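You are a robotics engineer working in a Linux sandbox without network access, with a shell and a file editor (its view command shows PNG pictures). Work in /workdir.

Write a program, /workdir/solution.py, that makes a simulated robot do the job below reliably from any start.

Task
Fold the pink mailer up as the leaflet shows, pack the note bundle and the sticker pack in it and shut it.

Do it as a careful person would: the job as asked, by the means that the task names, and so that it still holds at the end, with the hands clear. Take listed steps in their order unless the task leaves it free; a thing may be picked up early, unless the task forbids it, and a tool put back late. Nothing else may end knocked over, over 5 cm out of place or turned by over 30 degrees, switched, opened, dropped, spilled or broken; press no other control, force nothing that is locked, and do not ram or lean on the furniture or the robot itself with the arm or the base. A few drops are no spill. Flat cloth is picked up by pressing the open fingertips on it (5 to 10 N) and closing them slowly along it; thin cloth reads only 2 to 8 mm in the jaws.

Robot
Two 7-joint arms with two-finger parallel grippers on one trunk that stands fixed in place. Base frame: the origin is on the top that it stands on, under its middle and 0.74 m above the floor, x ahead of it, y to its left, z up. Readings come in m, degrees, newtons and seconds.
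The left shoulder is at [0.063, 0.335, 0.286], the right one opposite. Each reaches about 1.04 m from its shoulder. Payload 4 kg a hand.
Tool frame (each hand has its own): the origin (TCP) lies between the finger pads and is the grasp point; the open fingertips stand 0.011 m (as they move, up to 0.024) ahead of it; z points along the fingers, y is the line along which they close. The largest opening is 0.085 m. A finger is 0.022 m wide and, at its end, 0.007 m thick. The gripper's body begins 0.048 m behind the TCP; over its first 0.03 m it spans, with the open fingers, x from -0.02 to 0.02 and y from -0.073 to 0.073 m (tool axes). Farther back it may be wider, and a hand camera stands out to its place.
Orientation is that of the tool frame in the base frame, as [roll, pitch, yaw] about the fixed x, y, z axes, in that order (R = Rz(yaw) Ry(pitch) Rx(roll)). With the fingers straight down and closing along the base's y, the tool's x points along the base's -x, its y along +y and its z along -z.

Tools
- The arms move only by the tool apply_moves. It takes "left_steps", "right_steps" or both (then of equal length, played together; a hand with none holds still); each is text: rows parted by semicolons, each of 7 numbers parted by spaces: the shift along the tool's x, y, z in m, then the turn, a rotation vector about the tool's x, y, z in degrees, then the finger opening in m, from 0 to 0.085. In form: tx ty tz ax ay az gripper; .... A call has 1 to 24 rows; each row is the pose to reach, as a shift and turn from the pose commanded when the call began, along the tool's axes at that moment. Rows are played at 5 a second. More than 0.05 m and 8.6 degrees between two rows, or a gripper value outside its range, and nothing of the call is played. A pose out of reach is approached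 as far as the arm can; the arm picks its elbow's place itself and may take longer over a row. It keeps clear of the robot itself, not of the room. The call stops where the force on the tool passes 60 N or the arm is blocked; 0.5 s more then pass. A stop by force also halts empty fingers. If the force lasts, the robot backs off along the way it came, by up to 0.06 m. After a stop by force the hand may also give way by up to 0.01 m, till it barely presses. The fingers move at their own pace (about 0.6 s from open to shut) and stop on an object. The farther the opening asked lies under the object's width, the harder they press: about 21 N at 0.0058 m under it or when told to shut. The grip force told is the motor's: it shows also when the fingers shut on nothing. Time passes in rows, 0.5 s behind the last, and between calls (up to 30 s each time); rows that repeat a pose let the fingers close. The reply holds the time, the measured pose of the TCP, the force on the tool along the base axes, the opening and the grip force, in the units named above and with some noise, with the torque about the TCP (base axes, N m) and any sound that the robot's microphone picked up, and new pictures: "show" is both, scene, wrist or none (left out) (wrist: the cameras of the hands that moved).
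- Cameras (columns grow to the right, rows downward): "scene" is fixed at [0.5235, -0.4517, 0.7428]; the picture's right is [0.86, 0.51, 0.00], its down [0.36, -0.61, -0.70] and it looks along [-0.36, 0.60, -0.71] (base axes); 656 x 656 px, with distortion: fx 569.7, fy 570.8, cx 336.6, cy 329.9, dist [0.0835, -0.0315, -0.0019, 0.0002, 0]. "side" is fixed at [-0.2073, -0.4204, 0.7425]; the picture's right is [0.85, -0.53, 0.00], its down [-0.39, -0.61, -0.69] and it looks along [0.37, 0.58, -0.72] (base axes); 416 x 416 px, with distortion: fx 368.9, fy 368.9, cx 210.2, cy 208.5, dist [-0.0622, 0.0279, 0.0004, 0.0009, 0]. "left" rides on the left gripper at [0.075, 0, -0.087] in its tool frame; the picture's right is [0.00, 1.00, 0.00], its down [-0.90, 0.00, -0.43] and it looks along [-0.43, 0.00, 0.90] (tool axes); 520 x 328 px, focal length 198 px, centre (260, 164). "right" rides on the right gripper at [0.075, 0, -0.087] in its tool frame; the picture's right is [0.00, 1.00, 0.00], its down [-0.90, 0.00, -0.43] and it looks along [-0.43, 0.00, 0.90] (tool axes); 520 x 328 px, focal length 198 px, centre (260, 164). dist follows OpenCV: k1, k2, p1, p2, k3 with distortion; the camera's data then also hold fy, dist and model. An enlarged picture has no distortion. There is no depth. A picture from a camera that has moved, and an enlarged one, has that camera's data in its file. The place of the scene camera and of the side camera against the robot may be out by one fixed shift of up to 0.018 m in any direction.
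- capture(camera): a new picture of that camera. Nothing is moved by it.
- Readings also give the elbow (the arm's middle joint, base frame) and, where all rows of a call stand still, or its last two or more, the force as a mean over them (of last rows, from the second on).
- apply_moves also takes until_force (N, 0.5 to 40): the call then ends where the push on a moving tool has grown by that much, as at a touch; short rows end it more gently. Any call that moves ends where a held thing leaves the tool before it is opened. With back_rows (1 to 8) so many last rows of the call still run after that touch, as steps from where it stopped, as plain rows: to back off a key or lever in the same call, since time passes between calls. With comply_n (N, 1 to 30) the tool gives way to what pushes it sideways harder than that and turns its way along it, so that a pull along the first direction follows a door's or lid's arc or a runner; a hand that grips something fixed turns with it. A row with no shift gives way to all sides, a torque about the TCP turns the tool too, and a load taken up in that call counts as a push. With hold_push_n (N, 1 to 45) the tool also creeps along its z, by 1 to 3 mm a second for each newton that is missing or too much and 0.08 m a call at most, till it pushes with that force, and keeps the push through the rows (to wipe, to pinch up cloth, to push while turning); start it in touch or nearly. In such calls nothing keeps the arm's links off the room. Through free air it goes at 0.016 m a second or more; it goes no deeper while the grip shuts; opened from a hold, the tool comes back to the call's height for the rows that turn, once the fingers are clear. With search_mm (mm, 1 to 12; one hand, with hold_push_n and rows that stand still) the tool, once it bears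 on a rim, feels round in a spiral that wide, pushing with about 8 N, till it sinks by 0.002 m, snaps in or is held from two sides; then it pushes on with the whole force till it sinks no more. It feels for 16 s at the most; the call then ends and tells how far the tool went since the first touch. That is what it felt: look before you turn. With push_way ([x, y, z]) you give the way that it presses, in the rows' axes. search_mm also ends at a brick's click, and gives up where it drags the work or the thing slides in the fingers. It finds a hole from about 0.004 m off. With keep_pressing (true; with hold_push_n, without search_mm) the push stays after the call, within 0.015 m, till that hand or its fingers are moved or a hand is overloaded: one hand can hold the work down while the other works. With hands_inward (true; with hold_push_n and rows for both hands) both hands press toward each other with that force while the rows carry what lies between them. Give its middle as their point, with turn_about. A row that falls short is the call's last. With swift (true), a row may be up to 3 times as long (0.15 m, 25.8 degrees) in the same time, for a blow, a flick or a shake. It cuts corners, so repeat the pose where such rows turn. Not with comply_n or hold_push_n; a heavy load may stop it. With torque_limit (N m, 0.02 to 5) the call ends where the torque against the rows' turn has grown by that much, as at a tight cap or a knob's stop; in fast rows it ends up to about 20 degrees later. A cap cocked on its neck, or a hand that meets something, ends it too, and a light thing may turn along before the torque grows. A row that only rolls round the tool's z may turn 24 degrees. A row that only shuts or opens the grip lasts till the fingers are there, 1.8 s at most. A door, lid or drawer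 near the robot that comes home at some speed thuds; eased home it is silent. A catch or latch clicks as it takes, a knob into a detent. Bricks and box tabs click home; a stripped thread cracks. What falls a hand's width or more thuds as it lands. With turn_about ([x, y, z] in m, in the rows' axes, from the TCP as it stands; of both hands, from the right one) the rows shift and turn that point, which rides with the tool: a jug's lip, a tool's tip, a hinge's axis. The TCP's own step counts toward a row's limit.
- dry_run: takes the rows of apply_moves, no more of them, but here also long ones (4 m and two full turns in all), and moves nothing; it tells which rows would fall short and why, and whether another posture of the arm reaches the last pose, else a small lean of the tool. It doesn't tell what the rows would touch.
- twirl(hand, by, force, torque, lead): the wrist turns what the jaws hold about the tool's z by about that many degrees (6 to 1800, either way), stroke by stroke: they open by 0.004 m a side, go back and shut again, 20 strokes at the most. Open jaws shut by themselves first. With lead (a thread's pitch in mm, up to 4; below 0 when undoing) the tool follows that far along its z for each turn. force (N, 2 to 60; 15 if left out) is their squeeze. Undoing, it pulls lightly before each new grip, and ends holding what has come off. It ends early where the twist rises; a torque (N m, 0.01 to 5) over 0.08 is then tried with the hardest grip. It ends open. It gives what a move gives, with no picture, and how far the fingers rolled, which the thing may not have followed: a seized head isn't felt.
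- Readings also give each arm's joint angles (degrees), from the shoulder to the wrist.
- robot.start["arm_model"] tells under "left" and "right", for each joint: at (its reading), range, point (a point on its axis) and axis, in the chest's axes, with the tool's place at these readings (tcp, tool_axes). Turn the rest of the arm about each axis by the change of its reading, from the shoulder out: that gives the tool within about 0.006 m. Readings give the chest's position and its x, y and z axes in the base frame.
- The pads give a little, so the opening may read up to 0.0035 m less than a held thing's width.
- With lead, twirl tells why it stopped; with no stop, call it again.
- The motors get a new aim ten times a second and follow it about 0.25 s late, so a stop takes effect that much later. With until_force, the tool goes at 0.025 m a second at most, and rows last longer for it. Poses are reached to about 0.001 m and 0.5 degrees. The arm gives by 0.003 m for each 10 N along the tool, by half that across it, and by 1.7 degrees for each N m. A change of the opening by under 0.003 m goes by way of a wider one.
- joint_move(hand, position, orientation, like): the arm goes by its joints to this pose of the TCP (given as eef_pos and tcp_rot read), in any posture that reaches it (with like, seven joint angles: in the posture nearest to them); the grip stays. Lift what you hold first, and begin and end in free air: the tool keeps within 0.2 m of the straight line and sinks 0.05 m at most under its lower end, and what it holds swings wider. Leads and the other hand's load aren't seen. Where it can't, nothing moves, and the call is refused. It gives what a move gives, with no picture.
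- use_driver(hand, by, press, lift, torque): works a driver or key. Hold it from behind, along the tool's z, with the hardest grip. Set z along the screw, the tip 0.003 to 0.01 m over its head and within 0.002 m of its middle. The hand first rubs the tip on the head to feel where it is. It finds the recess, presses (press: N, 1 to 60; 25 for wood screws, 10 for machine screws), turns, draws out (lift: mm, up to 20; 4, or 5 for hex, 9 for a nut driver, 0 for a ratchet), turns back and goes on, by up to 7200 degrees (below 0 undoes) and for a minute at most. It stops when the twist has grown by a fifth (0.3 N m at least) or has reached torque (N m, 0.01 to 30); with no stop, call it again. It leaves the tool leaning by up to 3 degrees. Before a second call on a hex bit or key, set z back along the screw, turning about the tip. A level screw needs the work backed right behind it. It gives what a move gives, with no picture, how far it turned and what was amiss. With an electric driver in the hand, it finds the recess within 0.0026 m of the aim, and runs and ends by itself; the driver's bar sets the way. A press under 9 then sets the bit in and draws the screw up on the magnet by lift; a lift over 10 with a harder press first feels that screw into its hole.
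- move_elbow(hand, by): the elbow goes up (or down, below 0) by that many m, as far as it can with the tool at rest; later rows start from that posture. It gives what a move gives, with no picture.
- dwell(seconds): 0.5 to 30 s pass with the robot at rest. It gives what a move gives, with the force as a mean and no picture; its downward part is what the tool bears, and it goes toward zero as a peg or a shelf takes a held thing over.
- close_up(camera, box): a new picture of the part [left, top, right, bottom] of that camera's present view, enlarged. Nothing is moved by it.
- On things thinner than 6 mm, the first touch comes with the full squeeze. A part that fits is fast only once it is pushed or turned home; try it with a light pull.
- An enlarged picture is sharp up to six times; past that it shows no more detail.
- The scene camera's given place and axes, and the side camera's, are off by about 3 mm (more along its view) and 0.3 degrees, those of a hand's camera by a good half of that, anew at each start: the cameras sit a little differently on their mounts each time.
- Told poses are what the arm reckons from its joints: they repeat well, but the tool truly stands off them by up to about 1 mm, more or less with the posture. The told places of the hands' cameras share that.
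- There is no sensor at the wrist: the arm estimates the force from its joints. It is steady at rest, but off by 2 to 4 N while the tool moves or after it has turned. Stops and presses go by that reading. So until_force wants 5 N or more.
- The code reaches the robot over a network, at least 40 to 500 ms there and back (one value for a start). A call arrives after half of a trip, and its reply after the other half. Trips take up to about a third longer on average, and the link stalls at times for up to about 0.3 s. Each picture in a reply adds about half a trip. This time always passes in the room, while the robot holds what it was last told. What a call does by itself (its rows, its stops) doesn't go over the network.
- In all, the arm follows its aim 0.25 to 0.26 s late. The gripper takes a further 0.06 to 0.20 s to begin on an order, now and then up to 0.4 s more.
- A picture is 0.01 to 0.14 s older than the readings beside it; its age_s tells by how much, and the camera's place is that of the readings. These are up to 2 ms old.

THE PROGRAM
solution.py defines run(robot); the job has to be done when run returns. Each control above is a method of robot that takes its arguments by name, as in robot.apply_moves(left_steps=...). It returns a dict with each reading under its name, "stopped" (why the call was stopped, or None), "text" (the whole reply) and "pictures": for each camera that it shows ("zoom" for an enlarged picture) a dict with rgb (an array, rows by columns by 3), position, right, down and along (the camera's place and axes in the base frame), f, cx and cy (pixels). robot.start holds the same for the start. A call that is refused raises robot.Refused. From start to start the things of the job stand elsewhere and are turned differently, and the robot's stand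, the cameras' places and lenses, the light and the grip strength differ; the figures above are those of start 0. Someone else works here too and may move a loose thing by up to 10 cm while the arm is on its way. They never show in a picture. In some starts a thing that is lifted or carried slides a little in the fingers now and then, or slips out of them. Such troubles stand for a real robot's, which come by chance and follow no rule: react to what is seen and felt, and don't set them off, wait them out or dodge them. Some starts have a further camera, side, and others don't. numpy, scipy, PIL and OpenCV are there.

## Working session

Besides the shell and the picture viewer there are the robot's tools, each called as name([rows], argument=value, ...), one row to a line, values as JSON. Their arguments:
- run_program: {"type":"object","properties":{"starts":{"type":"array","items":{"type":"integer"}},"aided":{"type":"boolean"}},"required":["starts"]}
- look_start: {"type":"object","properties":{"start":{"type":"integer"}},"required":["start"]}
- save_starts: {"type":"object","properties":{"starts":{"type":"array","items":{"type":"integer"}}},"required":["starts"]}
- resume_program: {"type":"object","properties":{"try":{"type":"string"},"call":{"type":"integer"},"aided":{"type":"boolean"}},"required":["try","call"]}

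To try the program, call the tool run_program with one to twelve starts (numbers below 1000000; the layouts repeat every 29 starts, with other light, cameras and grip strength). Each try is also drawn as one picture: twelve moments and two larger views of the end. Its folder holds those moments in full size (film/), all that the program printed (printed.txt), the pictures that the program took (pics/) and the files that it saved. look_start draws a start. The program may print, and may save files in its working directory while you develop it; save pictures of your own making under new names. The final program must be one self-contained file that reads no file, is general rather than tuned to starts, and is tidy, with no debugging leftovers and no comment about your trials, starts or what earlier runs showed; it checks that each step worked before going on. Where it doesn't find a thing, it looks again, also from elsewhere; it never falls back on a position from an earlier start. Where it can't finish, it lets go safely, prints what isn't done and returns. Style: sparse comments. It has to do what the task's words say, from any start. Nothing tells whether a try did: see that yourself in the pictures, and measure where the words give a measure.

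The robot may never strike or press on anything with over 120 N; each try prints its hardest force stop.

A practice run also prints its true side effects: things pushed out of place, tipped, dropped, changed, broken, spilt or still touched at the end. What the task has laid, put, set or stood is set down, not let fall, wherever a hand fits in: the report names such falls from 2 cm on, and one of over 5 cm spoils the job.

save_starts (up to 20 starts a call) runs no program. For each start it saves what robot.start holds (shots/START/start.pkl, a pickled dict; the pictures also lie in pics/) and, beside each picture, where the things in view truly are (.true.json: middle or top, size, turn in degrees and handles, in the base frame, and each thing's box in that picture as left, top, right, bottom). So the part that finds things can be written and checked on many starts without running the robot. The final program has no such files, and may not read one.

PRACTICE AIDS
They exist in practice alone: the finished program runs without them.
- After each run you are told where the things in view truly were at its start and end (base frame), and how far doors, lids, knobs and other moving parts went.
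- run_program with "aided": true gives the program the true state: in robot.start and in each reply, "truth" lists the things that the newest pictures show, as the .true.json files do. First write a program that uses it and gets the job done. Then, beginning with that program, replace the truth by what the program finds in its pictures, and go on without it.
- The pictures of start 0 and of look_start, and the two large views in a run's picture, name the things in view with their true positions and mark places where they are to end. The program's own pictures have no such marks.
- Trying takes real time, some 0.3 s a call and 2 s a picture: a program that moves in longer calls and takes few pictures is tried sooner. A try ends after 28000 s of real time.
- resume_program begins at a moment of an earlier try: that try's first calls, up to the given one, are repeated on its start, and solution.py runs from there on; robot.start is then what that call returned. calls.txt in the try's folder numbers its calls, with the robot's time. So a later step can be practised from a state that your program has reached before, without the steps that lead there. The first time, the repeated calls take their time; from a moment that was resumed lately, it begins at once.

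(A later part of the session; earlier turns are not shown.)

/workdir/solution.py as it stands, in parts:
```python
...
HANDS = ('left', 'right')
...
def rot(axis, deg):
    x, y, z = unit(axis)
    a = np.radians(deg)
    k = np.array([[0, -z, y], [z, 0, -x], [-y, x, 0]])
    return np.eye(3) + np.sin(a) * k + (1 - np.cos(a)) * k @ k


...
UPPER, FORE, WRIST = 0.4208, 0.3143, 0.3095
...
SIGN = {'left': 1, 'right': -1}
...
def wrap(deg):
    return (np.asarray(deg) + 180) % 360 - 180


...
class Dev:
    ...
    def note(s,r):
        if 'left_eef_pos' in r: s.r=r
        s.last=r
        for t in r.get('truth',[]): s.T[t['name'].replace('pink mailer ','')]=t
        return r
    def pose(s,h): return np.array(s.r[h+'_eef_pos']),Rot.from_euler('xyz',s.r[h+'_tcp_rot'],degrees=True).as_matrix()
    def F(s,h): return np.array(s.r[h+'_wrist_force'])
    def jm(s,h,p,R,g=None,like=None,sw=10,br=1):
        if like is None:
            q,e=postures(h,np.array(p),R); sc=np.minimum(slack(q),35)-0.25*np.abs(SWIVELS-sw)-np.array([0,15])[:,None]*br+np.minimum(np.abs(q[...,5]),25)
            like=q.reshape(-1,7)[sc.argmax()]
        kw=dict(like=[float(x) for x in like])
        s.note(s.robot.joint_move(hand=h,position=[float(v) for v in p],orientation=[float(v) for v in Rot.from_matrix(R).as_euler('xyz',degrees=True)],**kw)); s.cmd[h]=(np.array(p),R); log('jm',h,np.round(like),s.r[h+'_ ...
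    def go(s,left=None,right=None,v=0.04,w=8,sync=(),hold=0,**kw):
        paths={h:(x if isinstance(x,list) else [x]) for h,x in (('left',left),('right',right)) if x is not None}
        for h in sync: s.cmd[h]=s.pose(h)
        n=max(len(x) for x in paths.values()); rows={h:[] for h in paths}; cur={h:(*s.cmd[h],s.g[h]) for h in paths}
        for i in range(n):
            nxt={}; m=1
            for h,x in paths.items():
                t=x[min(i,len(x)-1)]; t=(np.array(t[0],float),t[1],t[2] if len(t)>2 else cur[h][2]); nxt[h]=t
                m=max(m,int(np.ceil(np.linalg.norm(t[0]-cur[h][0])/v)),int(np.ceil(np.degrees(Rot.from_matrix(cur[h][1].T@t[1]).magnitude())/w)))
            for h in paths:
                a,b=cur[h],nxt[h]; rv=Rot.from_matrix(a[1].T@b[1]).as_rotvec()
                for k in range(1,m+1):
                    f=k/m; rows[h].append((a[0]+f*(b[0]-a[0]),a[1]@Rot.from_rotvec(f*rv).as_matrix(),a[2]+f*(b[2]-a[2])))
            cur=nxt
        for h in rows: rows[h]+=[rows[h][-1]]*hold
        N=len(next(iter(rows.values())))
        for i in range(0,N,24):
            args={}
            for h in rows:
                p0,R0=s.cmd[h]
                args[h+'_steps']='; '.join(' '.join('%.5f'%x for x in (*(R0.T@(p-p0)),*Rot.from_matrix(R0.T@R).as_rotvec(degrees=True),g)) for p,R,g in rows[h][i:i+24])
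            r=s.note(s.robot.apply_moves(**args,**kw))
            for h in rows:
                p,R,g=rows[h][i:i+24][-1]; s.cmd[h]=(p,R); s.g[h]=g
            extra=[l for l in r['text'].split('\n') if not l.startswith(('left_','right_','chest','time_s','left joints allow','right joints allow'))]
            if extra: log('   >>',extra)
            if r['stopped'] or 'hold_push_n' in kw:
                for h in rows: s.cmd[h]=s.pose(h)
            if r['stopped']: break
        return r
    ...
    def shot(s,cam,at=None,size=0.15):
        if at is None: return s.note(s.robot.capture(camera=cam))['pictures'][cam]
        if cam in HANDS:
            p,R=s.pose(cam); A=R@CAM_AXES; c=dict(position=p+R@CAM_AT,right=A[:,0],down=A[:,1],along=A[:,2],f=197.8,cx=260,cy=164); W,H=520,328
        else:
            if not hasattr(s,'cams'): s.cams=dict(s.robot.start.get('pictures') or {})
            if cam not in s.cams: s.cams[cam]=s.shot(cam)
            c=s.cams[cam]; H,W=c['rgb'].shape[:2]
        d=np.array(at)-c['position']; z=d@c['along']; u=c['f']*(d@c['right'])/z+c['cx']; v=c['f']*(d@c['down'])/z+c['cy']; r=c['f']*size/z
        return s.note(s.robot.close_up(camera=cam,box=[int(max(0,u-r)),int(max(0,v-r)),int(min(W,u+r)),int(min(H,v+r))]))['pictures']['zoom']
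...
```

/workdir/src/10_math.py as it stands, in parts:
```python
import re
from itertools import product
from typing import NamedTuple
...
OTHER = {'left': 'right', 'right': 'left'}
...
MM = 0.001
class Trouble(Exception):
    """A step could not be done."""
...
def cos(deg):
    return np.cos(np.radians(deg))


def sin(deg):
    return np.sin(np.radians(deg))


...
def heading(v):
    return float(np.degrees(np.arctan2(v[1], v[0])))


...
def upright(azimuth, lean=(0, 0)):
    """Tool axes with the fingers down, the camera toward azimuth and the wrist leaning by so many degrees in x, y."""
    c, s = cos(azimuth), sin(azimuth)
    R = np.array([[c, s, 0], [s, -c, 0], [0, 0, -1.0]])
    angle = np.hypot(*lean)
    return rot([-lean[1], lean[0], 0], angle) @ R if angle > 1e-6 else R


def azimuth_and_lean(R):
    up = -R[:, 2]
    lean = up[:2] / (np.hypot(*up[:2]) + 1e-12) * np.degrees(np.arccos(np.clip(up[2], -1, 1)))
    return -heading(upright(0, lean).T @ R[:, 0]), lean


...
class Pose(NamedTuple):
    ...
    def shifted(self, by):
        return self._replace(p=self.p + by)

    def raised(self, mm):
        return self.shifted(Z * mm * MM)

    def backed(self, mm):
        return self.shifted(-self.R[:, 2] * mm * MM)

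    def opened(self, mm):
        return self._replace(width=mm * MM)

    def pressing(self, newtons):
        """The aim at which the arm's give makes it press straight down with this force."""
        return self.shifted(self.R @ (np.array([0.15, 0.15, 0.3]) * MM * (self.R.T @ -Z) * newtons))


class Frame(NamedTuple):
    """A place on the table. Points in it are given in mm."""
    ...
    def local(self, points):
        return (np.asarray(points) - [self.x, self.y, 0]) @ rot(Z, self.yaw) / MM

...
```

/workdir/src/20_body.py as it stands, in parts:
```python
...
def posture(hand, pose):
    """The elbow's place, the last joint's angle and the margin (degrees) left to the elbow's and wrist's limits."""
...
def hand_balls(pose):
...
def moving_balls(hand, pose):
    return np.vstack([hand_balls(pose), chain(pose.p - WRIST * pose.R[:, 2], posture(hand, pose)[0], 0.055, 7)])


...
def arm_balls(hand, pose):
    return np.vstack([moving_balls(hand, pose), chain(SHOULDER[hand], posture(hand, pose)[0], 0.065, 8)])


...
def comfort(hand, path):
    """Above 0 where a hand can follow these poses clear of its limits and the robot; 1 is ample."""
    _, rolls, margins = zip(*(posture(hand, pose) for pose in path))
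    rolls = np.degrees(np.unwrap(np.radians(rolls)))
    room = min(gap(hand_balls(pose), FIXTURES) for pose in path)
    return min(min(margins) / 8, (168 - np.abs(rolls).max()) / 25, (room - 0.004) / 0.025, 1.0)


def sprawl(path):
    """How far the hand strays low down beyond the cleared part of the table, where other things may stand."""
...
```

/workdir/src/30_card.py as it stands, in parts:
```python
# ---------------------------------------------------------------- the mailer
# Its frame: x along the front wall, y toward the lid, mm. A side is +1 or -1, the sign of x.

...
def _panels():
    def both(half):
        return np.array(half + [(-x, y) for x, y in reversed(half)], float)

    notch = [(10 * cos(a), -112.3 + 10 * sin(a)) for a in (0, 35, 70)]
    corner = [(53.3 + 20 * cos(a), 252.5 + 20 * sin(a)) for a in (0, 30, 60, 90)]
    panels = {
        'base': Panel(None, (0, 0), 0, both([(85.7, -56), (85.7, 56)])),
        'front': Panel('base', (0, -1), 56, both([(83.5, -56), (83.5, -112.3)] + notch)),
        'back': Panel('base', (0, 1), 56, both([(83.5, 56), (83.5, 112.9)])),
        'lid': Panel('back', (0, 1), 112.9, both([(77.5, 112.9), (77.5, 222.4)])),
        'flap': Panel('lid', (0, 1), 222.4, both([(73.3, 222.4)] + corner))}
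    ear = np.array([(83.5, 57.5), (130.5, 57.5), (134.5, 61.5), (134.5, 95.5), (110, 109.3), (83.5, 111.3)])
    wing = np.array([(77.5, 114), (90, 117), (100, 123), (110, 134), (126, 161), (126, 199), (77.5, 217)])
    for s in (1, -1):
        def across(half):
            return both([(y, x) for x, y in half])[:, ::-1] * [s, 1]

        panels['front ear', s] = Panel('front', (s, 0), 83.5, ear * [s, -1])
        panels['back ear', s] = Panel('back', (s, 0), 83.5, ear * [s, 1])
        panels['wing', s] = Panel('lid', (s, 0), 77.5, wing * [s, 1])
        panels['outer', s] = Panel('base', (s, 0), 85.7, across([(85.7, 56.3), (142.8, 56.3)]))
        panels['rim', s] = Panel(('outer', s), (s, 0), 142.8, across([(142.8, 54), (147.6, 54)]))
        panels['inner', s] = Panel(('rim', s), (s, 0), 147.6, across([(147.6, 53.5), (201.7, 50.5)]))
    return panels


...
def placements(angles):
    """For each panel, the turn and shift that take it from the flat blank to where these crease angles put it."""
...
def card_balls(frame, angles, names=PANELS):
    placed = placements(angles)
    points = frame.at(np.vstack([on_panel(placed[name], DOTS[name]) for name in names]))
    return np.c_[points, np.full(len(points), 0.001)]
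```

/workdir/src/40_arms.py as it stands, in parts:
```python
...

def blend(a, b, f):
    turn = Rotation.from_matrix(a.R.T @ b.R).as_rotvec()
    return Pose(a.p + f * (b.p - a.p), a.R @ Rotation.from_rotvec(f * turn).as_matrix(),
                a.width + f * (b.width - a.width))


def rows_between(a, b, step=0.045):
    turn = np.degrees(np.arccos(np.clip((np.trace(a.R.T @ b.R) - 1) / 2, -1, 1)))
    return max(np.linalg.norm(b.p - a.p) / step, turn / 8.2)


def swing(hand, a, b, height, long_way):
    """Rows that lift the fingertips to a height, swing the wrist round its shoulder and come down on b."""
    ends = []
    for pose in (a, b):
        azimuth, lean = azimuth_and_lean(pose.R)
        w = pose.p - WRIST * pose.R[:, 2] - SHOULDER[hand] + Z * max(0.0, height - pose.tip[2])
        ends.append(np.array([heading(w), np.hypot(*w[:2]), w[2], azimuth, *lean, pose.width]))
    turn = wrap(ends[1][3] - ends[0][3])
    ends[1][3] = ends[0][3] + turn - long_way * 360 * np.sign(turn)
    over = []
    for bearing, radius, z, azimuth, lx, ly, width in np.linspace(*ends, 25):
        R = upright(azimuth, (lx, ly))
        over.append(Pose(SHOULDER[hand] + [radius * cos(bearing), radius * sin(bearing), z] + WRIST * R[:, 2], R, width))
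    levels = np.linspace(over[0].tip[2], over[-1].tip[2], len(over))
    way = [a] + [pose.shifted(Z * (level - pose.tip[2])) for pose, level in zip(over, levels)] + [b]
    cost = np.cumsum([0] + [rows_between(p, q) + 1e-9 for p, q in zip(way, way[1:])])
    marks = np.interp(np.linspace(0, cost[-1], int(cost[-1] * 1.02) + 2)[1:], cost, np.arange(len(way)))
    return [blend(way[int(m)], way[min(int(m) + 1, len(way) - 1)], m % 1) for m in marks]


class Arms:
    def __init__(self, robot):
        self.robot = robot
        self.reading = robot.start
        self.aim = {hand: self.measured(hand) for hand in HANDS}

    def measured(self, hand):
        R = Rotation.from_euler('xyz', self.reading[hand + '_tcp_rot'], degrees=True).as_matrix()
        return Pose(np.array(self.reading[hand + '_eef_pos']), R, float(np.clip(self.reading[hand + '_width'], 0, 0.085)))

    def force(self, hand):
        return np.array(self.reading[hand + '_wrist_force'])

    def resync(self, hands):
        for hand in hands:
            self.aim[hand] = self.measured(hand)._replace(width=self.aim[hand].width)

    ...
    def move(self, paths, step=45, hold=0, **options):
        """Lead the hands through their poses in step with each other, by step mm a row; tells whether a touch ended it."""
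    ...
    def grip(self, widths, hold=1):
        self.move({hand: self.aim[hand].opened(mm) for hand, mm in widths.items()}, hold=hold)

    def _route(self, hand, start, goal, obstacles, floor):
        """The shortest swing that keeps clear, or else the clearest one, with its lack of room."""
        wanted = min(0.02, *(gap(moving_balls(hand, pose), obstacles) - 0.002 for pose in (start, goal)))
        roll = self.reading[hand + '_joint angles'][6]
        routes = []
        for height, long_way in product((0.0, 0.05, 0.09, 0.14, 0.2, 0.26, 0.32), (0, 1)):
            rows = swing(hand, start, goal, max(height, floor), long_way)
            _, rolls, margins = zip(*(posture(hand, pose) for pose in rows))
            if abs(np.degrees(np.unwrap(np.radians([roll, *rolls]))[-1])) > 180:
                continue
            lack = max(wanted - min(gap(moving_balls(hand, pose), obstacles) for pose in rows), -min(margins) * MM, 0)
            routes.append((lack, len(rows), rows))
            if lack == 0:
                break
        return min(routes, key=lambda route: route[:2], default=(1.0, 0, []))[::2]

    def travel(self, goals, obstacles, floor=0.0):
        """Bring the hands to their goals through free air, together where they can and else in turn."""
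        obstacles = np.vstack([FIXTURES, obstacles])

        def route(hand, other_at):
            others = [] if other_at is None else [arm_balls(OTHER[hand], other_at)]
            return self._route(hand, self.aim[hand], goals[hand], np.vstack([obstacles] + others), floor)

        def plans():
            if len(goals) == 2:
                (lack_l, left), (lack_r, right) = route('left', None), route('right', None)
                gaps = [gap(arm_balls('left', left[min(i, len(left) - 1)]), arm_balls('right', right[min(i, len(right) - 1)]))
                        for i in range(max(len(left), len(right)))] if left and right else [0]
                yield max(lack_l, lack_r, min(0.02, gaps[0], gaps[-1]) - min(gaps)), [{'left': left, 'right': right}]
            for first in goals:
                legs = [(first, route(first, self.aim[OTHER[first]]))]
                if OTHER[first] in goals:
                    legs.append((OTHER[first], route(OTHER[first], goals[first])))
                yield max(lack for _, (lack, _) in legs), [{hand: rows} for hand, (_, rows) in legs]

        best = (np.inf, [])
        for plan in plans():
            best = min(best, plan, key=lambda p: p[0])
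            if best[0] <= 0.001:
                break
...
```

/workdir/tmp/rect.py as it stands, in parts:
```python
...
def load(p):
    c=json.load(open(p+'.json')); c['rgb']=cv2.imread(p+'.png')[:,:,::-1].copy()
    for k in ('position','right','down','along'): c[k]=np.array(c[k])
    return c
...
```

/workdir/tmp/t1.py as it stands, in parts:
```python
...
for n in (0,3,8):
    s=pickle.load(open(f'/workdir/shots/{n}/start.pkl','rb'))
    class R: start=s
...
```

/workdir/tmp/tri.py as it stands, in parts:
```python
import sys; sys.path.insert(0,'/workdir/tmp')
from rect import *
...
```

```bash
cd /workdir && cat > src/60_paths.py <<'E'
# ---------------------------------------------------------------- finger paths

BACK_SPOT = Frame(0.215, 0.04, -25)
WORK_SPOT = Frame(0.225, 0.0, 90)
TABLE = Frame(0, 0, 0)
REST = {hand: TABLE.pose((270, 170 * SIGN[hand], 200), 90 * SIGN[hand]) for hand in HANDS}
PAD = 11


def nudge(frame, outward, across, away, z, lean=0, sideways=0):
    """Shut fingers whose inner tip edge stands so far away along outward, leaning outward and sideways."""
    out = np.array(outward, float)
    side = np.abs(out[::-1])
    tip = out * (away + PAD * cos(lean)) + side * across
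    return frame.pose((*tip, z - PAD * sin(lean) + 6.5 * abs(sin(sideways))), heading(out), out * lean + side * sideways)


def edge_lift(finger, hinge, length, bite=4):
    """Press on the cut edge of a flat panel and carry it up by friction; then drop back under the raised edge."""
    edge, radius = hinge + length, length - bite
    lift = [finger(edge + 5, -0.8)] + [finger(edge - bite, -0.8)] * 2
    lift += [finger(hinge + radius * cos(a), radius * sin(a)) for a in (5, 10, 20, 30, 40, 50)]
    return finger(edge + 7, 12), lift, [finger(edge + 5, 40), finger(edge + 5, 2), finger(edge - 4, 2)]


def front_wall_paths(frame, across, sideways):
    def finger(away, z, lean=0):
        return nudge(frame, (0, -1), across, away, z, lean, sideways)

    def at(a):
        return finger(56 + 42 * cos(a), 42 * sin(a), min(30, a / 3))

    fold = [at(a) for a in range(30, 141, 10)]
    return (*edge_lift(finger, 56, 56.3), fold, [at(a) for a in (120, 100, 80, 62)] + [finger(85, 75, 20)])


def back_wall_paths(frame):
    def finger(away, z, lean=0):
        return nudge(frame, (0, 1), 0, away, z, lean, lean / 4)

    def curled(a):
        turns = np.array([0.4, 0.78, 1]) * a
        lengths = np.array([56.9, 109.5, 45])
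        return finger(56 + lengths @ cos(turns), lengths @ sin(turns), max(0, a - 25) * 0.6)

    def at(a):
        return finger(57 + 40 * cos(a), 40 * sin(a), 35)

    lift = [finger(277.5, -0.8)] + [finger(268.5, -0.8)] * 2 + [curled(a) for a in (2, 5, 10, 20, 30, 40, 50, 60)]
    slide = [finger(165, 152, 30), finger(133, 141, 35), finger(92, 103, 35), finger(71, 55, 35)]
    return (finger(279.5, 12), lift, slide + [at(a) for a in range(90, 141, 10)] + [at(144)],
            [at(a) for a in (125, 105, 85, 65)] + [finger(130, 40, 35)])


def glide(a, b, bulge=0.0, count=16):
    """Frames from a to b, shifting early and turning throughout."""
    turn = wrap(b.yaw - a.yaw)
    return [Frame(a.x + (b.x - a.x) * min(1, 3 * f) + bulge * min(1, 4 * f, 4 - 4 * f),
                  a.y + (b.y - a.y) * min(1, 3 * f), a.yaw + turn * f) for f in np.linspace(0, 1, count + 1)]


E
cat > src/70_job.py <<'E'
# ---------------------------------------------------------------- the job

class Job:
    def __init__(self, robot):
        self.arms = Arms(robot)
        self.frame = None
        self.angles = {}

    def obstacles(self):
        return card_balls(self.frame, self.angles) if self.frame else np.zeros((0, 4))

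    def travel(self, goals):
        self.arms.travel(goals, self.obstacles(), 0.035)

    def raise_front_wall(self):
        frame, arms = self.frame, self.arms
        wall = np.vstack([card_balls(frame, {'front': a}, ['front']) for a in (110, 125, 142)])
        best = (-np.inf,)
        for hand, across in product(HANDS, (-25, 25, -55, 55)):
            pushes = []
            for sideways in (0, -10, 10, -20, 20):
                paths = front_wall_paths(frame, across, sideways)
                key = [paths[0], *paths[3][::4], paths[3][-1]]
                pushes.append((comfort(hand, key) - abs(sideways) / 50 - 3 * sprawl(key), paths))
            merit, paths = max(pushes, key=lambda push: push[0])
            merit -= abs(across) / 200
            pusher = arm_balls(hand, paths[3][-1])
            for x, azimuth, lx, ly in product((0.3, 1), range(0, 360, 30), (0, -15, 15), (0, 10)):
                cost = np.hypot(lx, ly) / 100
                if merit + 1 - cost > best[0]:
                    hold = frame.pose((x * across, 15, THICK), azimuth, (lx, ly))
                    balls = moving_balls(OTHER[hand], hold)
                    ease = min(comfort(OTHER[hand], [hold]), gap(balls, pusher) / 0.03, gap(balls, wall) / 0.008)
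                    best = max(best, (merit + ease - cost, hand, hold, paths), key=lambda b: b[0])
        _, hand, hold, (ready, lift, under, fold, leave) = best
        holder = OTHER[hand]
        self.travel({hand: ready, holder: hold.raised(12)})
        arms.move({hand: ready, holder: hold.pressing(28)}, step=6)
        arms.move({hand: lift}, step=5)
        self.check('lift')
        arms.move({hand: under}, step=20)
        arms.move({hand: fold}, hold=20)
        self.check('over')
        arms.move({hand: leave})
        arms.move({holder: hold.raised(25)})

    def carry_blank(self, spot, bulge=0.0):
        frames = glide(self.frame, spot, bulge)
        grips = []
        for hand, x, azimuth, lean in product(HANDS, (-30, 30, -60, 60), (0, 180), (0, -12, 12, -24, 24)):
            path = [frame.pose((x, -56.8, 26), azimuth, (lean, 0)) for frame in frames]
            merit = comfort(hand, [path[0].opened(36)] + path[::2]) - abs(lean) / 100 - abs(x) / 500
            grips.append((merit, hand, path))
        _, hand, path = max(grips, key=lambda grip: grip[0])
        top = self.frame.at((0, -56.3 * cos(self.angles['front']), 0)) - self.frame.at((0, 0, 0))
        over = path[0].opened(36).shifted(0.7 * top)
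        self.travel({hand: over.raised(42), OTHER[hand]: AWAY[OTHER[hand]]})
        self.arms.move({hand: over})
        self.arms.move({hand: [path[0].opened(20), path[0]]}, hold=3)
        self.check('grip')
        self.arms.move({hand: path[1:]}, step=20)
        self.check('carried')
        self.arms.grip({hand: 25})
        self.arms.move({hand: path[-1].opened(25).raised(45)})

    def raise_back_wall(self):
        arms = self.arms
        ready, lift, fold, leave = back_wall_paths(self.frame)
        hold = self.frame.pose((0, -20, THICK), -65, (10, -5))
        self.travel({'left': ready, 'right': hold.raised(12)})
        arms.move({'left': ready, 'right': hold.pressing(28)}, step=6)
        arms.move({'left': lift[:6]}, step=5)
        self.check('lift', 1)
        arms.move({'left': lift[6:]}, step=12)
        self.check('lift', 1)
        arms.move({'left': fold[:2]}, step=15)
        self.check('slide', 1)
        arms.move({'left': fold[2:5]}, step=15)
        self.check('slide', 1)
        arms.move({'left': fold[5:]}, hold=20)
        self.check('over', 1)
        arms.move({'left': leave})
        self.check('left', 1)
        arms.move({'right': hold.raised(25)})


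E
sed -i "s/^PAD = 11/AWAY = {hand: TABLE.pose((300, 330 * SIGN[hand], 240), 60 * SIGN[hand]) for hand in HANDS}\nPAD = 11/" src/60_paths.py
cat > src/dev.py <<'E'
np.set_printoptions(precision=4,suppress=True,linewidth=200)
LOG=open('log.txt','w')
def log(*a):
    print(*a,file=LOG); LOG.flush()
NAMES={'front wall':'front','back wall':'back','lid':'lid','tuck flap':'flap'}
for _s,_w in ((1,'right'),(-1,'left')):
    for _a,_b in (('front ear','front ear'),('back ear','back ear'),('lid wing','wing'),('outer wall','outer'),('wall top','rim'),('inner wall','inner')): NAMES[_w+' '+_a]=(_b,_s)
def short(k): return k if isinstance(k,str) else ''.join(w[0] for w in k[0].split())+'-+'[k[1]>0]
class Spy:
    def __init__(s,robot):
        s.r=robot; s.start=robot.start; s.Refused=robot.Refused; s.T={}; s.n=0; s.cams=dict(robot.start.get('pictures') or {}); s.note(robot.start)
    def note(s,r):
        s.now={t['name'].replace('pink mailer ',''):t for t in r.get('truth',[])}; s.T.update(s.now); return r
    def __getattr__(s,k):
        def f(**kw):
            r=s.note(getattr(s.r,k)(**kw)); s.n+=1
            if k=='apply_moves':
                extra=[l for l in r['text'].split('\n') if l and not l.startswith(('left_','right_','chest','time_s','left joints allow','right joints allow'))]
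                if extra: log('   >>',s.n,extra)
            return r
        return f
    def frame(s):
        t=s.T['pink mailer']; f=Frame(*t['centre'][:2],t['yaw']); ang=s.angles(); pl=placements(ang); A=[(0,0)]; B=[t['centre'][:2]]
        for n,t in s.now.items():
            if n in NAMES:
                p=PANELS[NAMES[n]]
                if p.parent=='base' or abs(pl[p.parent][0][2,2]-1)<1e-3 and t['pivot'][2]<0.004: A.append(np.array(p.outward)*p.hinge*MM); B.append(t['pivot'][:2])
        if len(A)<3: return f
        A=np.array(A)@[1,1j]; B=np.array(B)@[1,1j]; r=((B-B.mean())*np.conj(A-A.mean())).sum(); r/=abs(r); c=B.mean()-r*A.mean()
        return Frame(c.real,c.imag,np.degrees(np.angle(r)))
    def angles(s): return {NAMES[n]:t['now'] for n,t in s.T.items() if n in NAMES}
class DevJob(Job):
    def __init__(s,robot):
        s.spy=Spy(robot); super().__init__(s.spy); s.cam='scene'
    def zoom(s,cam,at,size):
        if cam in HANDS:
            p,R,_=s.arms.measured(cam); A=R@CAMERA_AXES; c=dict(position=p+R@CAMERA_AT,right=A[:,0],down=A[:,1],along=A[:,2],f=197.8,cx=260,cy=164); W,H=520,328
        else:
            if cam not in s.spy.cams: s.spy.cams[cam]=s.spy.capture(camera=cam)['pictures'][cam]
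            c=s.spy.cams[cam]; H,W=c['rgb'].shape[:2]
        d=np.array(at)-c['position']; z=d@c['along']; u=c['f']*(d@c['right'])/z+c['cx']; v=c['f']*(d@c['down'])/z+c['cy']; r=c['f']*size/z
        s.spy.close_up(camera=cam,box=[int(max(0,u-r)),int(max(0,v-r)),int(min(W,u+r)),int(min(H,v+r))])
    def truth(s):
        s.frame=s.spy.frame(); s.angles=s.spy.angles()
    def check(s,tag,pic=0,at=(0,30,60),size=0.17):
        if pic: s.zoom(s.cam if pic==1 else pic,s.spy.frame().at(at),size)
        f=s.spy.frame(); a=s.arms; m=s.spy.T['pink mailer']
        log(s.spy.n,tag,'t%.0f'%a.reading['time_s'],*[f"{h[0]}{np.round(f.local(a.measured(h).tip)).astype(int)} F{np.round(a.force(h)@rot(Z,f.yaw)).astype(int)} w{a.reading[h+'_width']*1000:.1f}" for h in HANDS],'(%.0f %.0f %.1f z%.0f t%s)'%(f.x*1000,f.y*1000,f.yaw,m['centre'][2]*1000,m['tilt']),' '.join('%s=%.0f'%(short(NAMES.get(n,n)),t['now']) for n,t in s.spy.now.items() if abs(t.get('now',0))>1.5))
    def joints(s): log('   J',*[np.round(s.arms.reading[h+'_joint angles']).astype(int) for h in HANDS])
    def travel(s,goals,*a,**k):
        super().travel(goals,*a,**k); s.joints()
E
cat > mk.sh <<'E'
#!/bin/bash
cd /workdir; cat src/[0-8]*.py src/dev.py "$@" > solution.py
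E
cat > exp/a1.py <<'E'
def run(robot):
    j=DevJob(robot); j.truth(); j.check('start')
    j.raise_front_wall(); j.check('front',1); j.truth()
    j.carry_blank(BACK_SPOT); j.check('P1',1); j.truth()
    j.raise_back_wall(); j.check('back',1); j.truth()
    j.carry_blank(WORK_SPOT,0.03); j.check('A',1); j.truth()
    j.travel(REST); j.check('rest','left'); j.check('rest','right')
E
cat > tmp/fake.py <<'E'
# kinematic stand-in for the robot, to check planning code offline
import glob,os,sys,pickle,json,time
os.chdir('/workdir/tmp')
for f in sorted(glob.glob('/workdir/src/[0-8]*.py')): exec(compile(open(f).read(),f,'exec'))
def things(n):
    T={}
    for f in glob.glob(f'/workdir/shots/{n}/pics/*.true.json'):
        for t in json.load(open(f))['things']: T[t['name']]=t
    return T
class Fake:
    class Refused(Exception): pass
    def __init__(s,n):
        s.start=pickle.load(open(f'/workdir/shots/{n}/start.pkl','rb')); s.t=0; s.pose=Arms(s).aim; s.reset()
    def reset(s): s.m=dict(margin=99,j7=0,fix=1,hands=1,sprawl=0,low=1)
    def apply_moves(s,**kw):
        rows={}
        for h in HANDS:
            if h+'_steps' in kw:
                p,R,_=s.pose[h]; A=np.array([[float(v) for v in r.split()] for r in kw[h+'_steps'].split(';')]); assert len(A)<=24
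                rows[h]=[Pose(p+R@a[:3],R@Rotation.from_rotvec(a[3:6],degrees=True).as_matrix(),a[6]) for a in A]
        for i in range(len(A)):
            for h in rows:
                assert rows_between(s.pose[h],rows[h][i],0.048)<1.04
                s.pose[h]=q=rows[h][i]; _,r,m=posture(h,q); M=s.m
                M['margin']=min(M['margin'],m); M['fix']=min(M['fix'],gap(hand_balls(q),FIXTURES)); M['sprawl']=max(M['sprawl'],sprawl([q]))
                if s.t>8: M['j7']=max(M['j7'],abs(r))
            s.m['hands']=min(s.m['hands'],gap(arm_balls('left',s.pose['left']),arm_balls('right',s.pose['right'])))
        s.t+=len(A)*0.2+0.7
        r=dict(stopped=None,text='',time_s=s.t)
        for h in HANDS:
            q=s.pose[h]; r.update({h+'_eef_pos':q.p,h+'_tcp_rot':Rotation.from_matrix(q.R).as_euler('xyz',degrees=True),h+'_width':q.width,h+'_wrist_force':[0,0,0],h+'_joint angles':[0]*6+[posture(h,q)[1]]})
        return r
    def report(s,tag):
        M=s.m; o='%s t%.0f m%.0f j%.0f f%.0f h%.0f s%.0f |'%(tag,s.t,M['margin'],M['j7'],M['fix']*1e3,M['hands']*1e3,M['sprawl']*1e3); s.reset(); return o
E
cat > tmp/t2.py <<'E'
exec(open('/workdir/tmp/fake.py').read())
Job.check=lambda *a,**k:None
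for n in range(29):
    if n in (3,8,11,13,16): continue
    r=Fake(n); j=Job(r); t=things(n)['pink mailer']; j.frame=Frame(*t['centre'][:2],t['yaw']); o=[]; t0=time.time()
    try:
        j.raise_front_wall(); j.angles['front']=80; o.append(r.report('fw'))
        j.carry_blank(BACK_SPOT); j.frame=BACK_SPOT; o.append(r.report('c1'))
        if n<2:
            j.raise_back_wall(); j.angles.update(back=82,lid=-25); o.append(r.report('bw'))
            j.carry_blank(WORK_SPOT,0.03); j.frame=WORK_SPOT; o.append(r.report('c2'))
    except Trouble as e: o.append(str(e))
    print(n,*o,'%.1fs'%(time.time()-t0))
E
python3 tmp/t2.py
```

```text
0 fw t23 m10 j76 f28 h27 s12 | c1 t37 m11 j98 f39 h68 s0 | bw t62 m-2 j127 f61 h26 s10 | c2 t82 m15 j139 f53 h-89 s0 | 0.9s
1 fw t24 m13 j37 f28 h30 s104 | c1 t40 m12 j139 f46 h79 s0 | bw t73 m-2 j133 f76 h26 s10 | c2 t93 m15 j139 f53 h-89 s0 | 0.8s
2 fw t24 m13 j36 f26 h26 s42 | no clear way for the hands 0.7s
4 fw t26 m11 j93 f32 h6 s9 | c1 t42 m12 j139 f55 h55 s38 | 0.5s
5 fw t25 m6 j78 f23 h29 s55 | c1 t39 m11 j98 f36 h93 s0 | 0.4s
6 fw t23 m14 j104 f64 h22 s61 | no clear way for the hands 0.6s
7 fw t23 m7 j60 f47 h29 s14 | c1 t37 m11 j98 f40 h40 s0 | 0.4s
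9 fw t25 m6 j21 f50 h34 s74 | c1 t37 m11 j98 f40 h52 s0 | 0.4s
10 fw t26 m8 j54 f69 h30 s62 | c1 t45 m12 j139 f40 h29 s46 | 0.6s
12 fw t26 m11 j34 f22 h30 s20 | no clear way for the hands 0.6s
14 fw t23 m9 j51 f23 h30 s35 | c1 t43 m9 j139 f55 h25 s0 | 0.6s
15 fw t23 m9 j31 f24 h30 s0 | no clear way for the hands 0.6s
17 no clear way for the hands 0.5s
18 fw t24 m15 j95 f28 h28 s14 | no clear way for the hands 0.6s
19 no clear way for the hands 0.4s
20 fw t24 m7 j66 f42 h30 s24 | c1 t43 m11 j139 f55 h29 s9 | 0.5s
21 fw t23 m4 j68 f45 h29 s78 | c1 t37 m11 j98 f40 h56 s0 | 0.5s
22 fw t23 m12 j40 f34 h30 s14 | c1 t34 m14 j139 f55 h80 s7 | 0.4s
23 fw t24 m14 j39 f76 h30 s53 | no clear way for the hands 0.6s
24 fw t23 m9 j53 f21 h30 s30 | c1 t35 m16 j139 f55 h90 s0 | 0.5s
25 fw t23 m5 j44 f31 h26 s79 | c1 t35 m15 j139 f43 h61 s0 | 0.5s
26 fw t23 m11 j78 f41 h27 s206 | c1 t37 m11 j98 f40 h74 s0 | 0.5s
27 fw t25 m12 j122 f25 h31 s36 | c1 t43 m12 j131 f30 h92 s0 | 0.6s
28 fw t26 m23 j51 f46 h20 s9 | no clear way for the hands 0.7s
```

```bash
cd /workdir && cat > tmp/t3.py <<'E'
exec(open('/workdir/tmp/fake.py').read())
Job.check=lambda *a,**k:None
def desc(q): a,l=azimuth_and_lean(q.R); return '%s az%.0f l%s'%(np.round(q.tip*1e3).astype(int),a,np.round(l).astype(int))
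old=Arms._route
def rt(s,hand,a,b,ob,fl):
    o=old(s,hand,a,b,ob,fl); print('    ',hand,desc(a),'->',desc(b),'lack %.0f'%(o[0]*1e3),len(o[1]),'roll %.0f %.0f'%(posture(hand,a)[1],posture(hand,b)[1]),'m %.0f'%min([posture(hand,q)[2] for q in o[1]] or [0])); return o
Arms._route=rt
for n in (2,6,17,19,0):
    r=Fake(n); j=Job(r); t=things(n)['pink mailer']; j.frame=Frame(*t['centre'][:2],t['yaw']); print(n)
    try:
        if n:
            j.raise_front_wall(); j.angles['front']=80
            j.carry_blank(BACK_SPOT)
        j.frame=BACK_SPOT; j.angles['front']=80
        j.raise_back_wall(); j.angles.update(back=82,lid=-25)
        j.carry_blank(WORK_SPOT,0.03)
    except Trouble as e: print(str(e))
P=back_wall_paths(BACK_SPOT)
print([int(posture('left',q)[2]) for q in P[1]+P[2]])
E
python3 tmp/t3.py
```

```text
2
     left [478 349 270] az-180 l[0 0] -> [306  11  12] az-19 l[0 0] lack 0 26 roll -177 -33 m 16
     right [459 -37 237] az180 l[0 0] -> [169  59  14] az131 l[-9  3] lack 0 9 roll 144 33 m 20
     left [273  23  71] az-19 l[19 -7] -> [225 -19  69] az71 l[0 0] lack 0 13 roll -21 -136 m 24
     right [169  59  27] az131 l[-9  3] -> [ 300 -330  240] az-60 l[0 0] lack 0 25 roll 34 -60 m 22
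     left [273  23  71] az-19 l[19 -7] -> [225 -19  69] az71 l[0 0] lack 0 12 roll -21 -136 m 24
     right [169  59  27] az131 l[-9  3] -> [ 300 -330  240] az-60 l[0 0] lack 69 33 roll 34 -60 m 23
     right [169  59  27] az131 l[-9  3] -> [ 300 -330  240] az-60 l[0 0] lack 71 26 roll 34 -60 m 23
     left [273  23  71] az-19 l[19 -7] -> [225 -19  69] az71 l[0 0] lack 0 13 roll -21 -136 m 24
no clear way for the hands
6
     left [484 248 267] az-180 l[0 0] -> [392 -47  12] az-21 l[0 0] lack 0 21 roll 169 -28 m 29
     right [ 441 -131  255] az180 l[0 0] -> [262  21  14] az-171 l[-9  4] lack 0 8 roll 152 102 m 17
     left [359 -35  71] az-21 l[19 -7] -> [328 -28  69] az69 l[0 0] lack 0 13 roll -20 -122 m 30
     right [262  21  27] az-171 l[-9  4] -> [ 300 -330  240] az-60 l[0 0] lack 0 32 roll 104 -60 m 22
     left [359 -35  71] az-21 l[19 -7] -> [328 -28  69] az69 l[0 0] lack 0 12 roll -20 -122 m 30
     right [262  21  27] az-171 l[-9  4] -> [ 300 -330  240] az-60 l[0 0] lack 62 32 roll 104 -60 m 22
     right [262  21  27] az-171 l[-9  4] -> [ 300 -330  240] az-60 l[0 0] lack 33 34 roll 104 -60 m 23
     left [359 -35  71] az-21 l[19 -7] -> [328 -28  69] az69 l[0 0] lack 0 13 roll -20 -122 m 30
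no clear way for the hands
17
     left [376  12 242] az-180 l[0 0] -> [ 293 -121   12] az-29 l[0 0] lack 0 20 roll 135 -34 m 30
     right [ 515 -386  264] az180 l[0 0] -> [166 -51  14] az91 l[-9  5] lack 0 35 roll -173 -13 m 10
     left [376  12 242] az-180 l[0 0] -> [ 293 -121   12] az-29 l[0 0] lack 0 20 roll 135 -34 m 30
     right [ 515 -386  264] az180 l[0 0] -> [166 -51  14] az91 l[-9  5] lack 92 38 roll -173 -13 m 10
     right [ 515 -386  264] az180 l[0 0] -> [166 -51  14] az91 l[-9  5] lack 38 40 roll -173 -13 m 10
     left [376  12 242] az-180 l[0 0] -> [ 293 -121   12] az-29 l[0 0] lack 0 20 roll 135 -34 m 30
no clear way for the hands
19
     left [423 428 278] az180 l[0 0] -> [195  73  14] az123 l[-16  -9] lack 1000 0 roll -165 117 m 0
     right [373 -46 290] az180 l[0 0] -> [317  -8  12] az-27 l[0 0] lack 0 27 roll 138 -78 m 18
     right [373 -46 290] az180 l[0 0] -> [317  -8  12] az-27 l[0 0] lack 0 27 roll 138 -78 m 18
     left [423 428 278] az180 l[0 0] -> [195  73  14] az123 l[-16  -9] lack 1000 0 roll -165 117 m 0
     left [423 428 278] az180 l[0 0] -> [195  73  14] az123 l[-16  -9] lack 1000 0 roll -165 117 m 0
     right [373 -46 290] az180 l[0 0] -> [317  -8  12] az-27 l[0 0] lack 0 27 roll 138 -78 m 18
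no clear way for the hands
0
     left [430 457 256] az-180 l[0 0] -> [338 303  12] az65 l[0 0] lack 0 15 roll -161 -70 m 1
     right [370  67 237] az180 l[0 0] -> [207  22  14] az-90 l[ 7 -9] lack 0 35 roll 128 -119 m 9
     left [274 166  35] az65 l[23 28] -> [215 -30  69] az155 l[0 0] lack 22 47 roll -29 138 m 17
     right [207  22  27] az-90 l[ 7 -9] -> [ 300 -330  240] az-60 l[0 0] lack 0 11 roll -122 -60 m 16
     left [274 166  35] az65 l[23 28] -> [215 -30  69] az155 l[0 0] lack 0 36 roll -29 138 m 17
     right [207  22  27] az-90 l[ 7 -9] -> [ 300 -330  240] az-60 l[0 0] lack 0 10 roll -122 -60 m 15
[-1, -2, -2, 0, 0, 4, 7, 10, 14, 18, 20, 21, 20, 15, 13, 12, 12, 12, 11, 11, 11, 11]
```

```bash
cd /workdir && python3 - <<'E'
import re
p='src/40_arms.py'; s=open(p).read()
a=s.index('def swing('); b=s.index('class Arms')
s=s[:a]+'''def swing(hand, a, b, roll, height, bulge):
    """Rows that lift the fingertips to a height, swing the wrist round its shoulder and come down on b."""
    ends = []
    for pose, joint in ((a, roll), (b, posture(hand, b)[1])):
        azimuth, lean = azimuth_and_lean(pose.R)
        w = pose.p - WRIST * pose.R[:, 2] - SHOULDER[hand]
        unwound = heading(w) - SIGN[hand] * joint
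        ends.append([heading(w), np.hypot(*w[:2]), max(height, pose.tip[2]), unwound + wrap(azimuth - unwound),
                     *lean, pose.width, 180 * len(ends)])
    way = [a]
    for bearing, radius, level, azimuth, lx, ly, width, phase in np.linspace(*ends, 25):
        R = upright(azimuth, (lx, ly))
        wrist = SHOULDER[hand] + (radius + bulge * sin(phase)) * np.array([cos(bearing), sin(bearing), 0])
        pose = Pose(wrist + WRIST * R[:, 2], R, width)
        way.append(pose.shifted(Z * (level - pose.tip[2])))
    way.append(b)
    cost = np.cumsum([0] + [rows_between(p, q) + 1e-9 for p, q in zip(way, way[1:])])
    marks = np.interp(np.linspace(0, cost[-1], int(cost[-1] * 1.02) + 2)[1:], cost, np.arange(len(way)))
    return [blend(way[int(m)], way[min(int(m) + 1, len(way) - 1)], m % 1) for m in marks]


def lack_of_room(gaps):
    """By how much a way comes nearer to something than 2 cm, or than its own ends are."""
    return np.clip(min(gaps[0], gaps[-1]) - 0.002, -0.008, 0.02) - min(gaps)


'''+s[b:]
a=s.index('    def _route(')
s=s[:a]+'''    def _route(self, hand, start, goal, obstacles, floor):
        """The first swing that keeps clear, or else the clearest one, with its lack of room."""
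        roll = self.reading[hand + '_joint angles'][6] if start is self.aim[hand] else posture(hand, start)[1]
        routes = []
        for height, bulge in product((0.0, 0.07, 0.12, 0.18, 0.25), (0, 0.1)):
            rows = swing(hand, start, goal, roll, max(height, floor), bulge)
            balls = [moving_balls(hand, pose) for pose in [start] + rows]
            lack = max(lack_of_room([gap(b, group) for b in balls]) for group in obstacles)
            routes.append((max(lack, -MM * min(posture(hand, pose)[2] for pose in rows), 0), rows))
            if routes[-1][0] == 0:
                break
        return min(routes, key=lambda route: route[0])

    def _plans(self, goals, obstacles, floor):
        """Ways to the goals, each with its lack of room: together, in turn, or with one hand stepping aside first."""
        def in_turn(*legs):
            at, lack, moves = dict(self.aim), 0.0, []
            for hand, goal in legs:
                other = arm_balls(OTHER[hand], at[OTHER[hand]])
                route = self._route(hand, at[hand], goal, obstacles + [other], floor)
                at[hand], lack = goal, max(lack, route[0])
                moves.append({hand: route[1]})
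            return lack, moves

        if len(goals) == 2:
            lacks, ways = zip(*(self._route(hand, self.aim[hand], goals[hand], obstacles, floor) for hand in HANDS))
            spare = [max(map(len, ways)) - len(way) for way in ways]
            for waits in ((0, 0), spare, (spare[0] + 6, 0), (0, spare[1] + 6)):
                left, right = ([self.aim[hand]] * (wait + 1) + way for hand, wait, way in zip(HANDS, waits, ways))
                gaps = [gap(arm_balls('left', left[min(i, len(left) - 1)]), arm_balls('right', right[min(i, len(right) - 1)]))
                        for i in range(max(len(left), len(right)))]
                yield max(*lacks, lack_of_room(gaps)), [{'left': left[1:], 'right': right[1:]}]
        for order in permutations(goals.items()):
            yield in_turn(*order)
        ends = {**self.aim, **goals}
        for hand in HANDS:
            yield in_turn((hand, AWAY[hand]), (OTHER[hand], ends[OTHER[hand]]), (hand, ends[hand]))
        for out, back in product(permutations(AWAY.items()), permutations(ends.items())):
            yield in_turn(*out, *back)

    def travel(self, goals, obstacles, floor):
        best = (np.inf, [])
        for plan in self._plans(goals, [FIXTURES] + obstacles, floor):
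            best = min(best, plan, key=lambda p: p[0] + 0.001 * len(p[1]))
            if best[0] <= 0.003:
                break
        if best[0] > 0.014:
            raise Trouble('there is no clear way for the hands')
        for paths in best[1]:
            self.move(paths)
        self.resync(goals)
        for hand, goal in goals.items():
            if rows_between(self.aim[hand], goal, 0.012) > 0.6:
                raise Trouble('the %s hand fell short of its place' % hand)


'''
open(p,'w').write(s)
p='src/10_math.py'; s=open(p).read().replace('import product','import permutations, product'); s+='TABLE = Frame(0, 0, 0)\n\n\n'; open(p,'w').write(s)
p='src/60_paths.py'; s=open(p).read()
a=s.index('TABLE = '); b=s.index('PAD = '); homes=s[s.index('REST = '):b]; s=s[:a]+s[b:]
s=s.replace('lean, lean / 4)','lean, 8)').replace('finger(130, 40, 35)','finger(170, 60, 35)'); open(p,'w').write(s)
p='src/40_arms.py'; s=open(p).read().replace('def blend(',homes+'\n\ndef blend(',1); open(p,'w').write(s)
p='src/70_job.py'; s=open(p).read()
s=s.replace("return card_balls(self.frame, self.angles) if self.frame else np.zeros((0, 4))","return [card_balls(self.frame, self.angles)] if self.frame else []")
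s=s.replace("""                    best = max(best, (merit + ease - cost, hand""","""                    cost += 5 * max(0, SIGN[hand] * (hold.backed(200).p[1] - paths[0].backed(200).p[1]))
                    best = max(best, (merit + ease - cost, hand""")
open(p,'w').write(s)
E
python3 tmp/t2.py && ./mk.sh exp/a1.py
```

```text
0 fw t23 m10 j76 f28 h27 s12 | c1 t37 m11 j98 f37 h87 s0 | bw t62 m6 j125 f72 h26 s2 | c2 t81 m15 j139 f53 h152 s0 | 0.9s
1 fw t24 m13 j37 f28 h30 s104 | c1 t40 m12 j139 f47 h80 s0 | bw t70 m6 j133 f76 h26 s10 | c2 t89 m15 j139 f53 h152 s0 | 0.9s
2 fw t32 m11 j116 f34 h20 s42 | c1 t50 m12 j136 f39 h88 s0 | 0.8s
4 fw t25 m10 j134 f42 h34 s22 | c1 t46 m12 j139 f55 h36 s1 | 0.5s
5 fw t25 m6 j78 f23 h29 s55 | c1 t39 m11 j98 f37 h93 s0 | 0.5s
6 fw t24 m18 j133 f70 h28 s51 | c1 t43 m12 j143 f40 h76 s36 | 0.6s
7 fw t23 m8 j63 f45 h29 s25 | c1 t37 m11 j98 f40 h70 s0 | 0.5s
9 fw t25 m4 j12 f40 h33 s69 | c1 t37 m11 j98 f40 h39 s0 | 0.6s
10 fw t25 m8 j54 f69 h30 s62 | c1 t44 m12 j139 f40 h22 s42 | 0.7s
12 fw t24 m12 j76 f25 h23 s38 | c1 t38 m12 j133 f31 h83 s0 | 0.6s
14 fw t23 m9 j51 f23 h30 s35 | c1 t43 m9 j139 f55 h23 s0 | 0.7s
15 fw t24 m8 j113 f24 h31 s0 | c1 t43 m11 j133 f30 h91 s0 | 0.6s
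17 fw t23 m12 j80 f36 h32 s47 | c1 t40 m12 j134 f40 h51 s0 | 0.7s
18 fw t41 m12 j119 f42 h34 s0 | c1 t59 m12 j134 f40 h87 s0 | 1.3s
19 fw t37 m11 j130 f43 h20 s18 | c1 t56 m12 j137 f40 h87 s0 | 1.1s
20 fw t24 m7 j66 f42 h30 s24 | c1 t40 m11 j139 f55 h29 s17 | 0.4s
21 fw t23 m4 j68 f45 h29 s78 | c1 t37 m11 j98 f40 h74 s0 | 0.5s
22 fw t23 m12 j40 f34 h30 s14 | c1 t34 m14 j139 f55 h80 s7 | 0.6s
23 fw t41 m15 j122 f37 h34 s47 | c1 t59 m12 j135 f40 h83 s0 | 1.2s
24 fw t23 m9 j53 f21 h30 s30 | c1 t35 m16 j139 f55 h89 s0 | 0.5s
25 fw t23 m5 j43 f19 h30 s79 | c1 t35 m15 j139 f33 h78 s0 | 0.6s
26 fw t23 m11 j78 f41 h27 s206 | c1 t37 m11 j98 f40 h70 s0 | 0.5s
27 fw t25 m12 j122 f25 h31 s36 | c1 t43 m12 j138 f30 h92 s0 | 0.7s
28 fw t23 m8 j57 f25 h26 s29 | c1 t40 m16 j141 f57 h84 s0 | 0.6s
```

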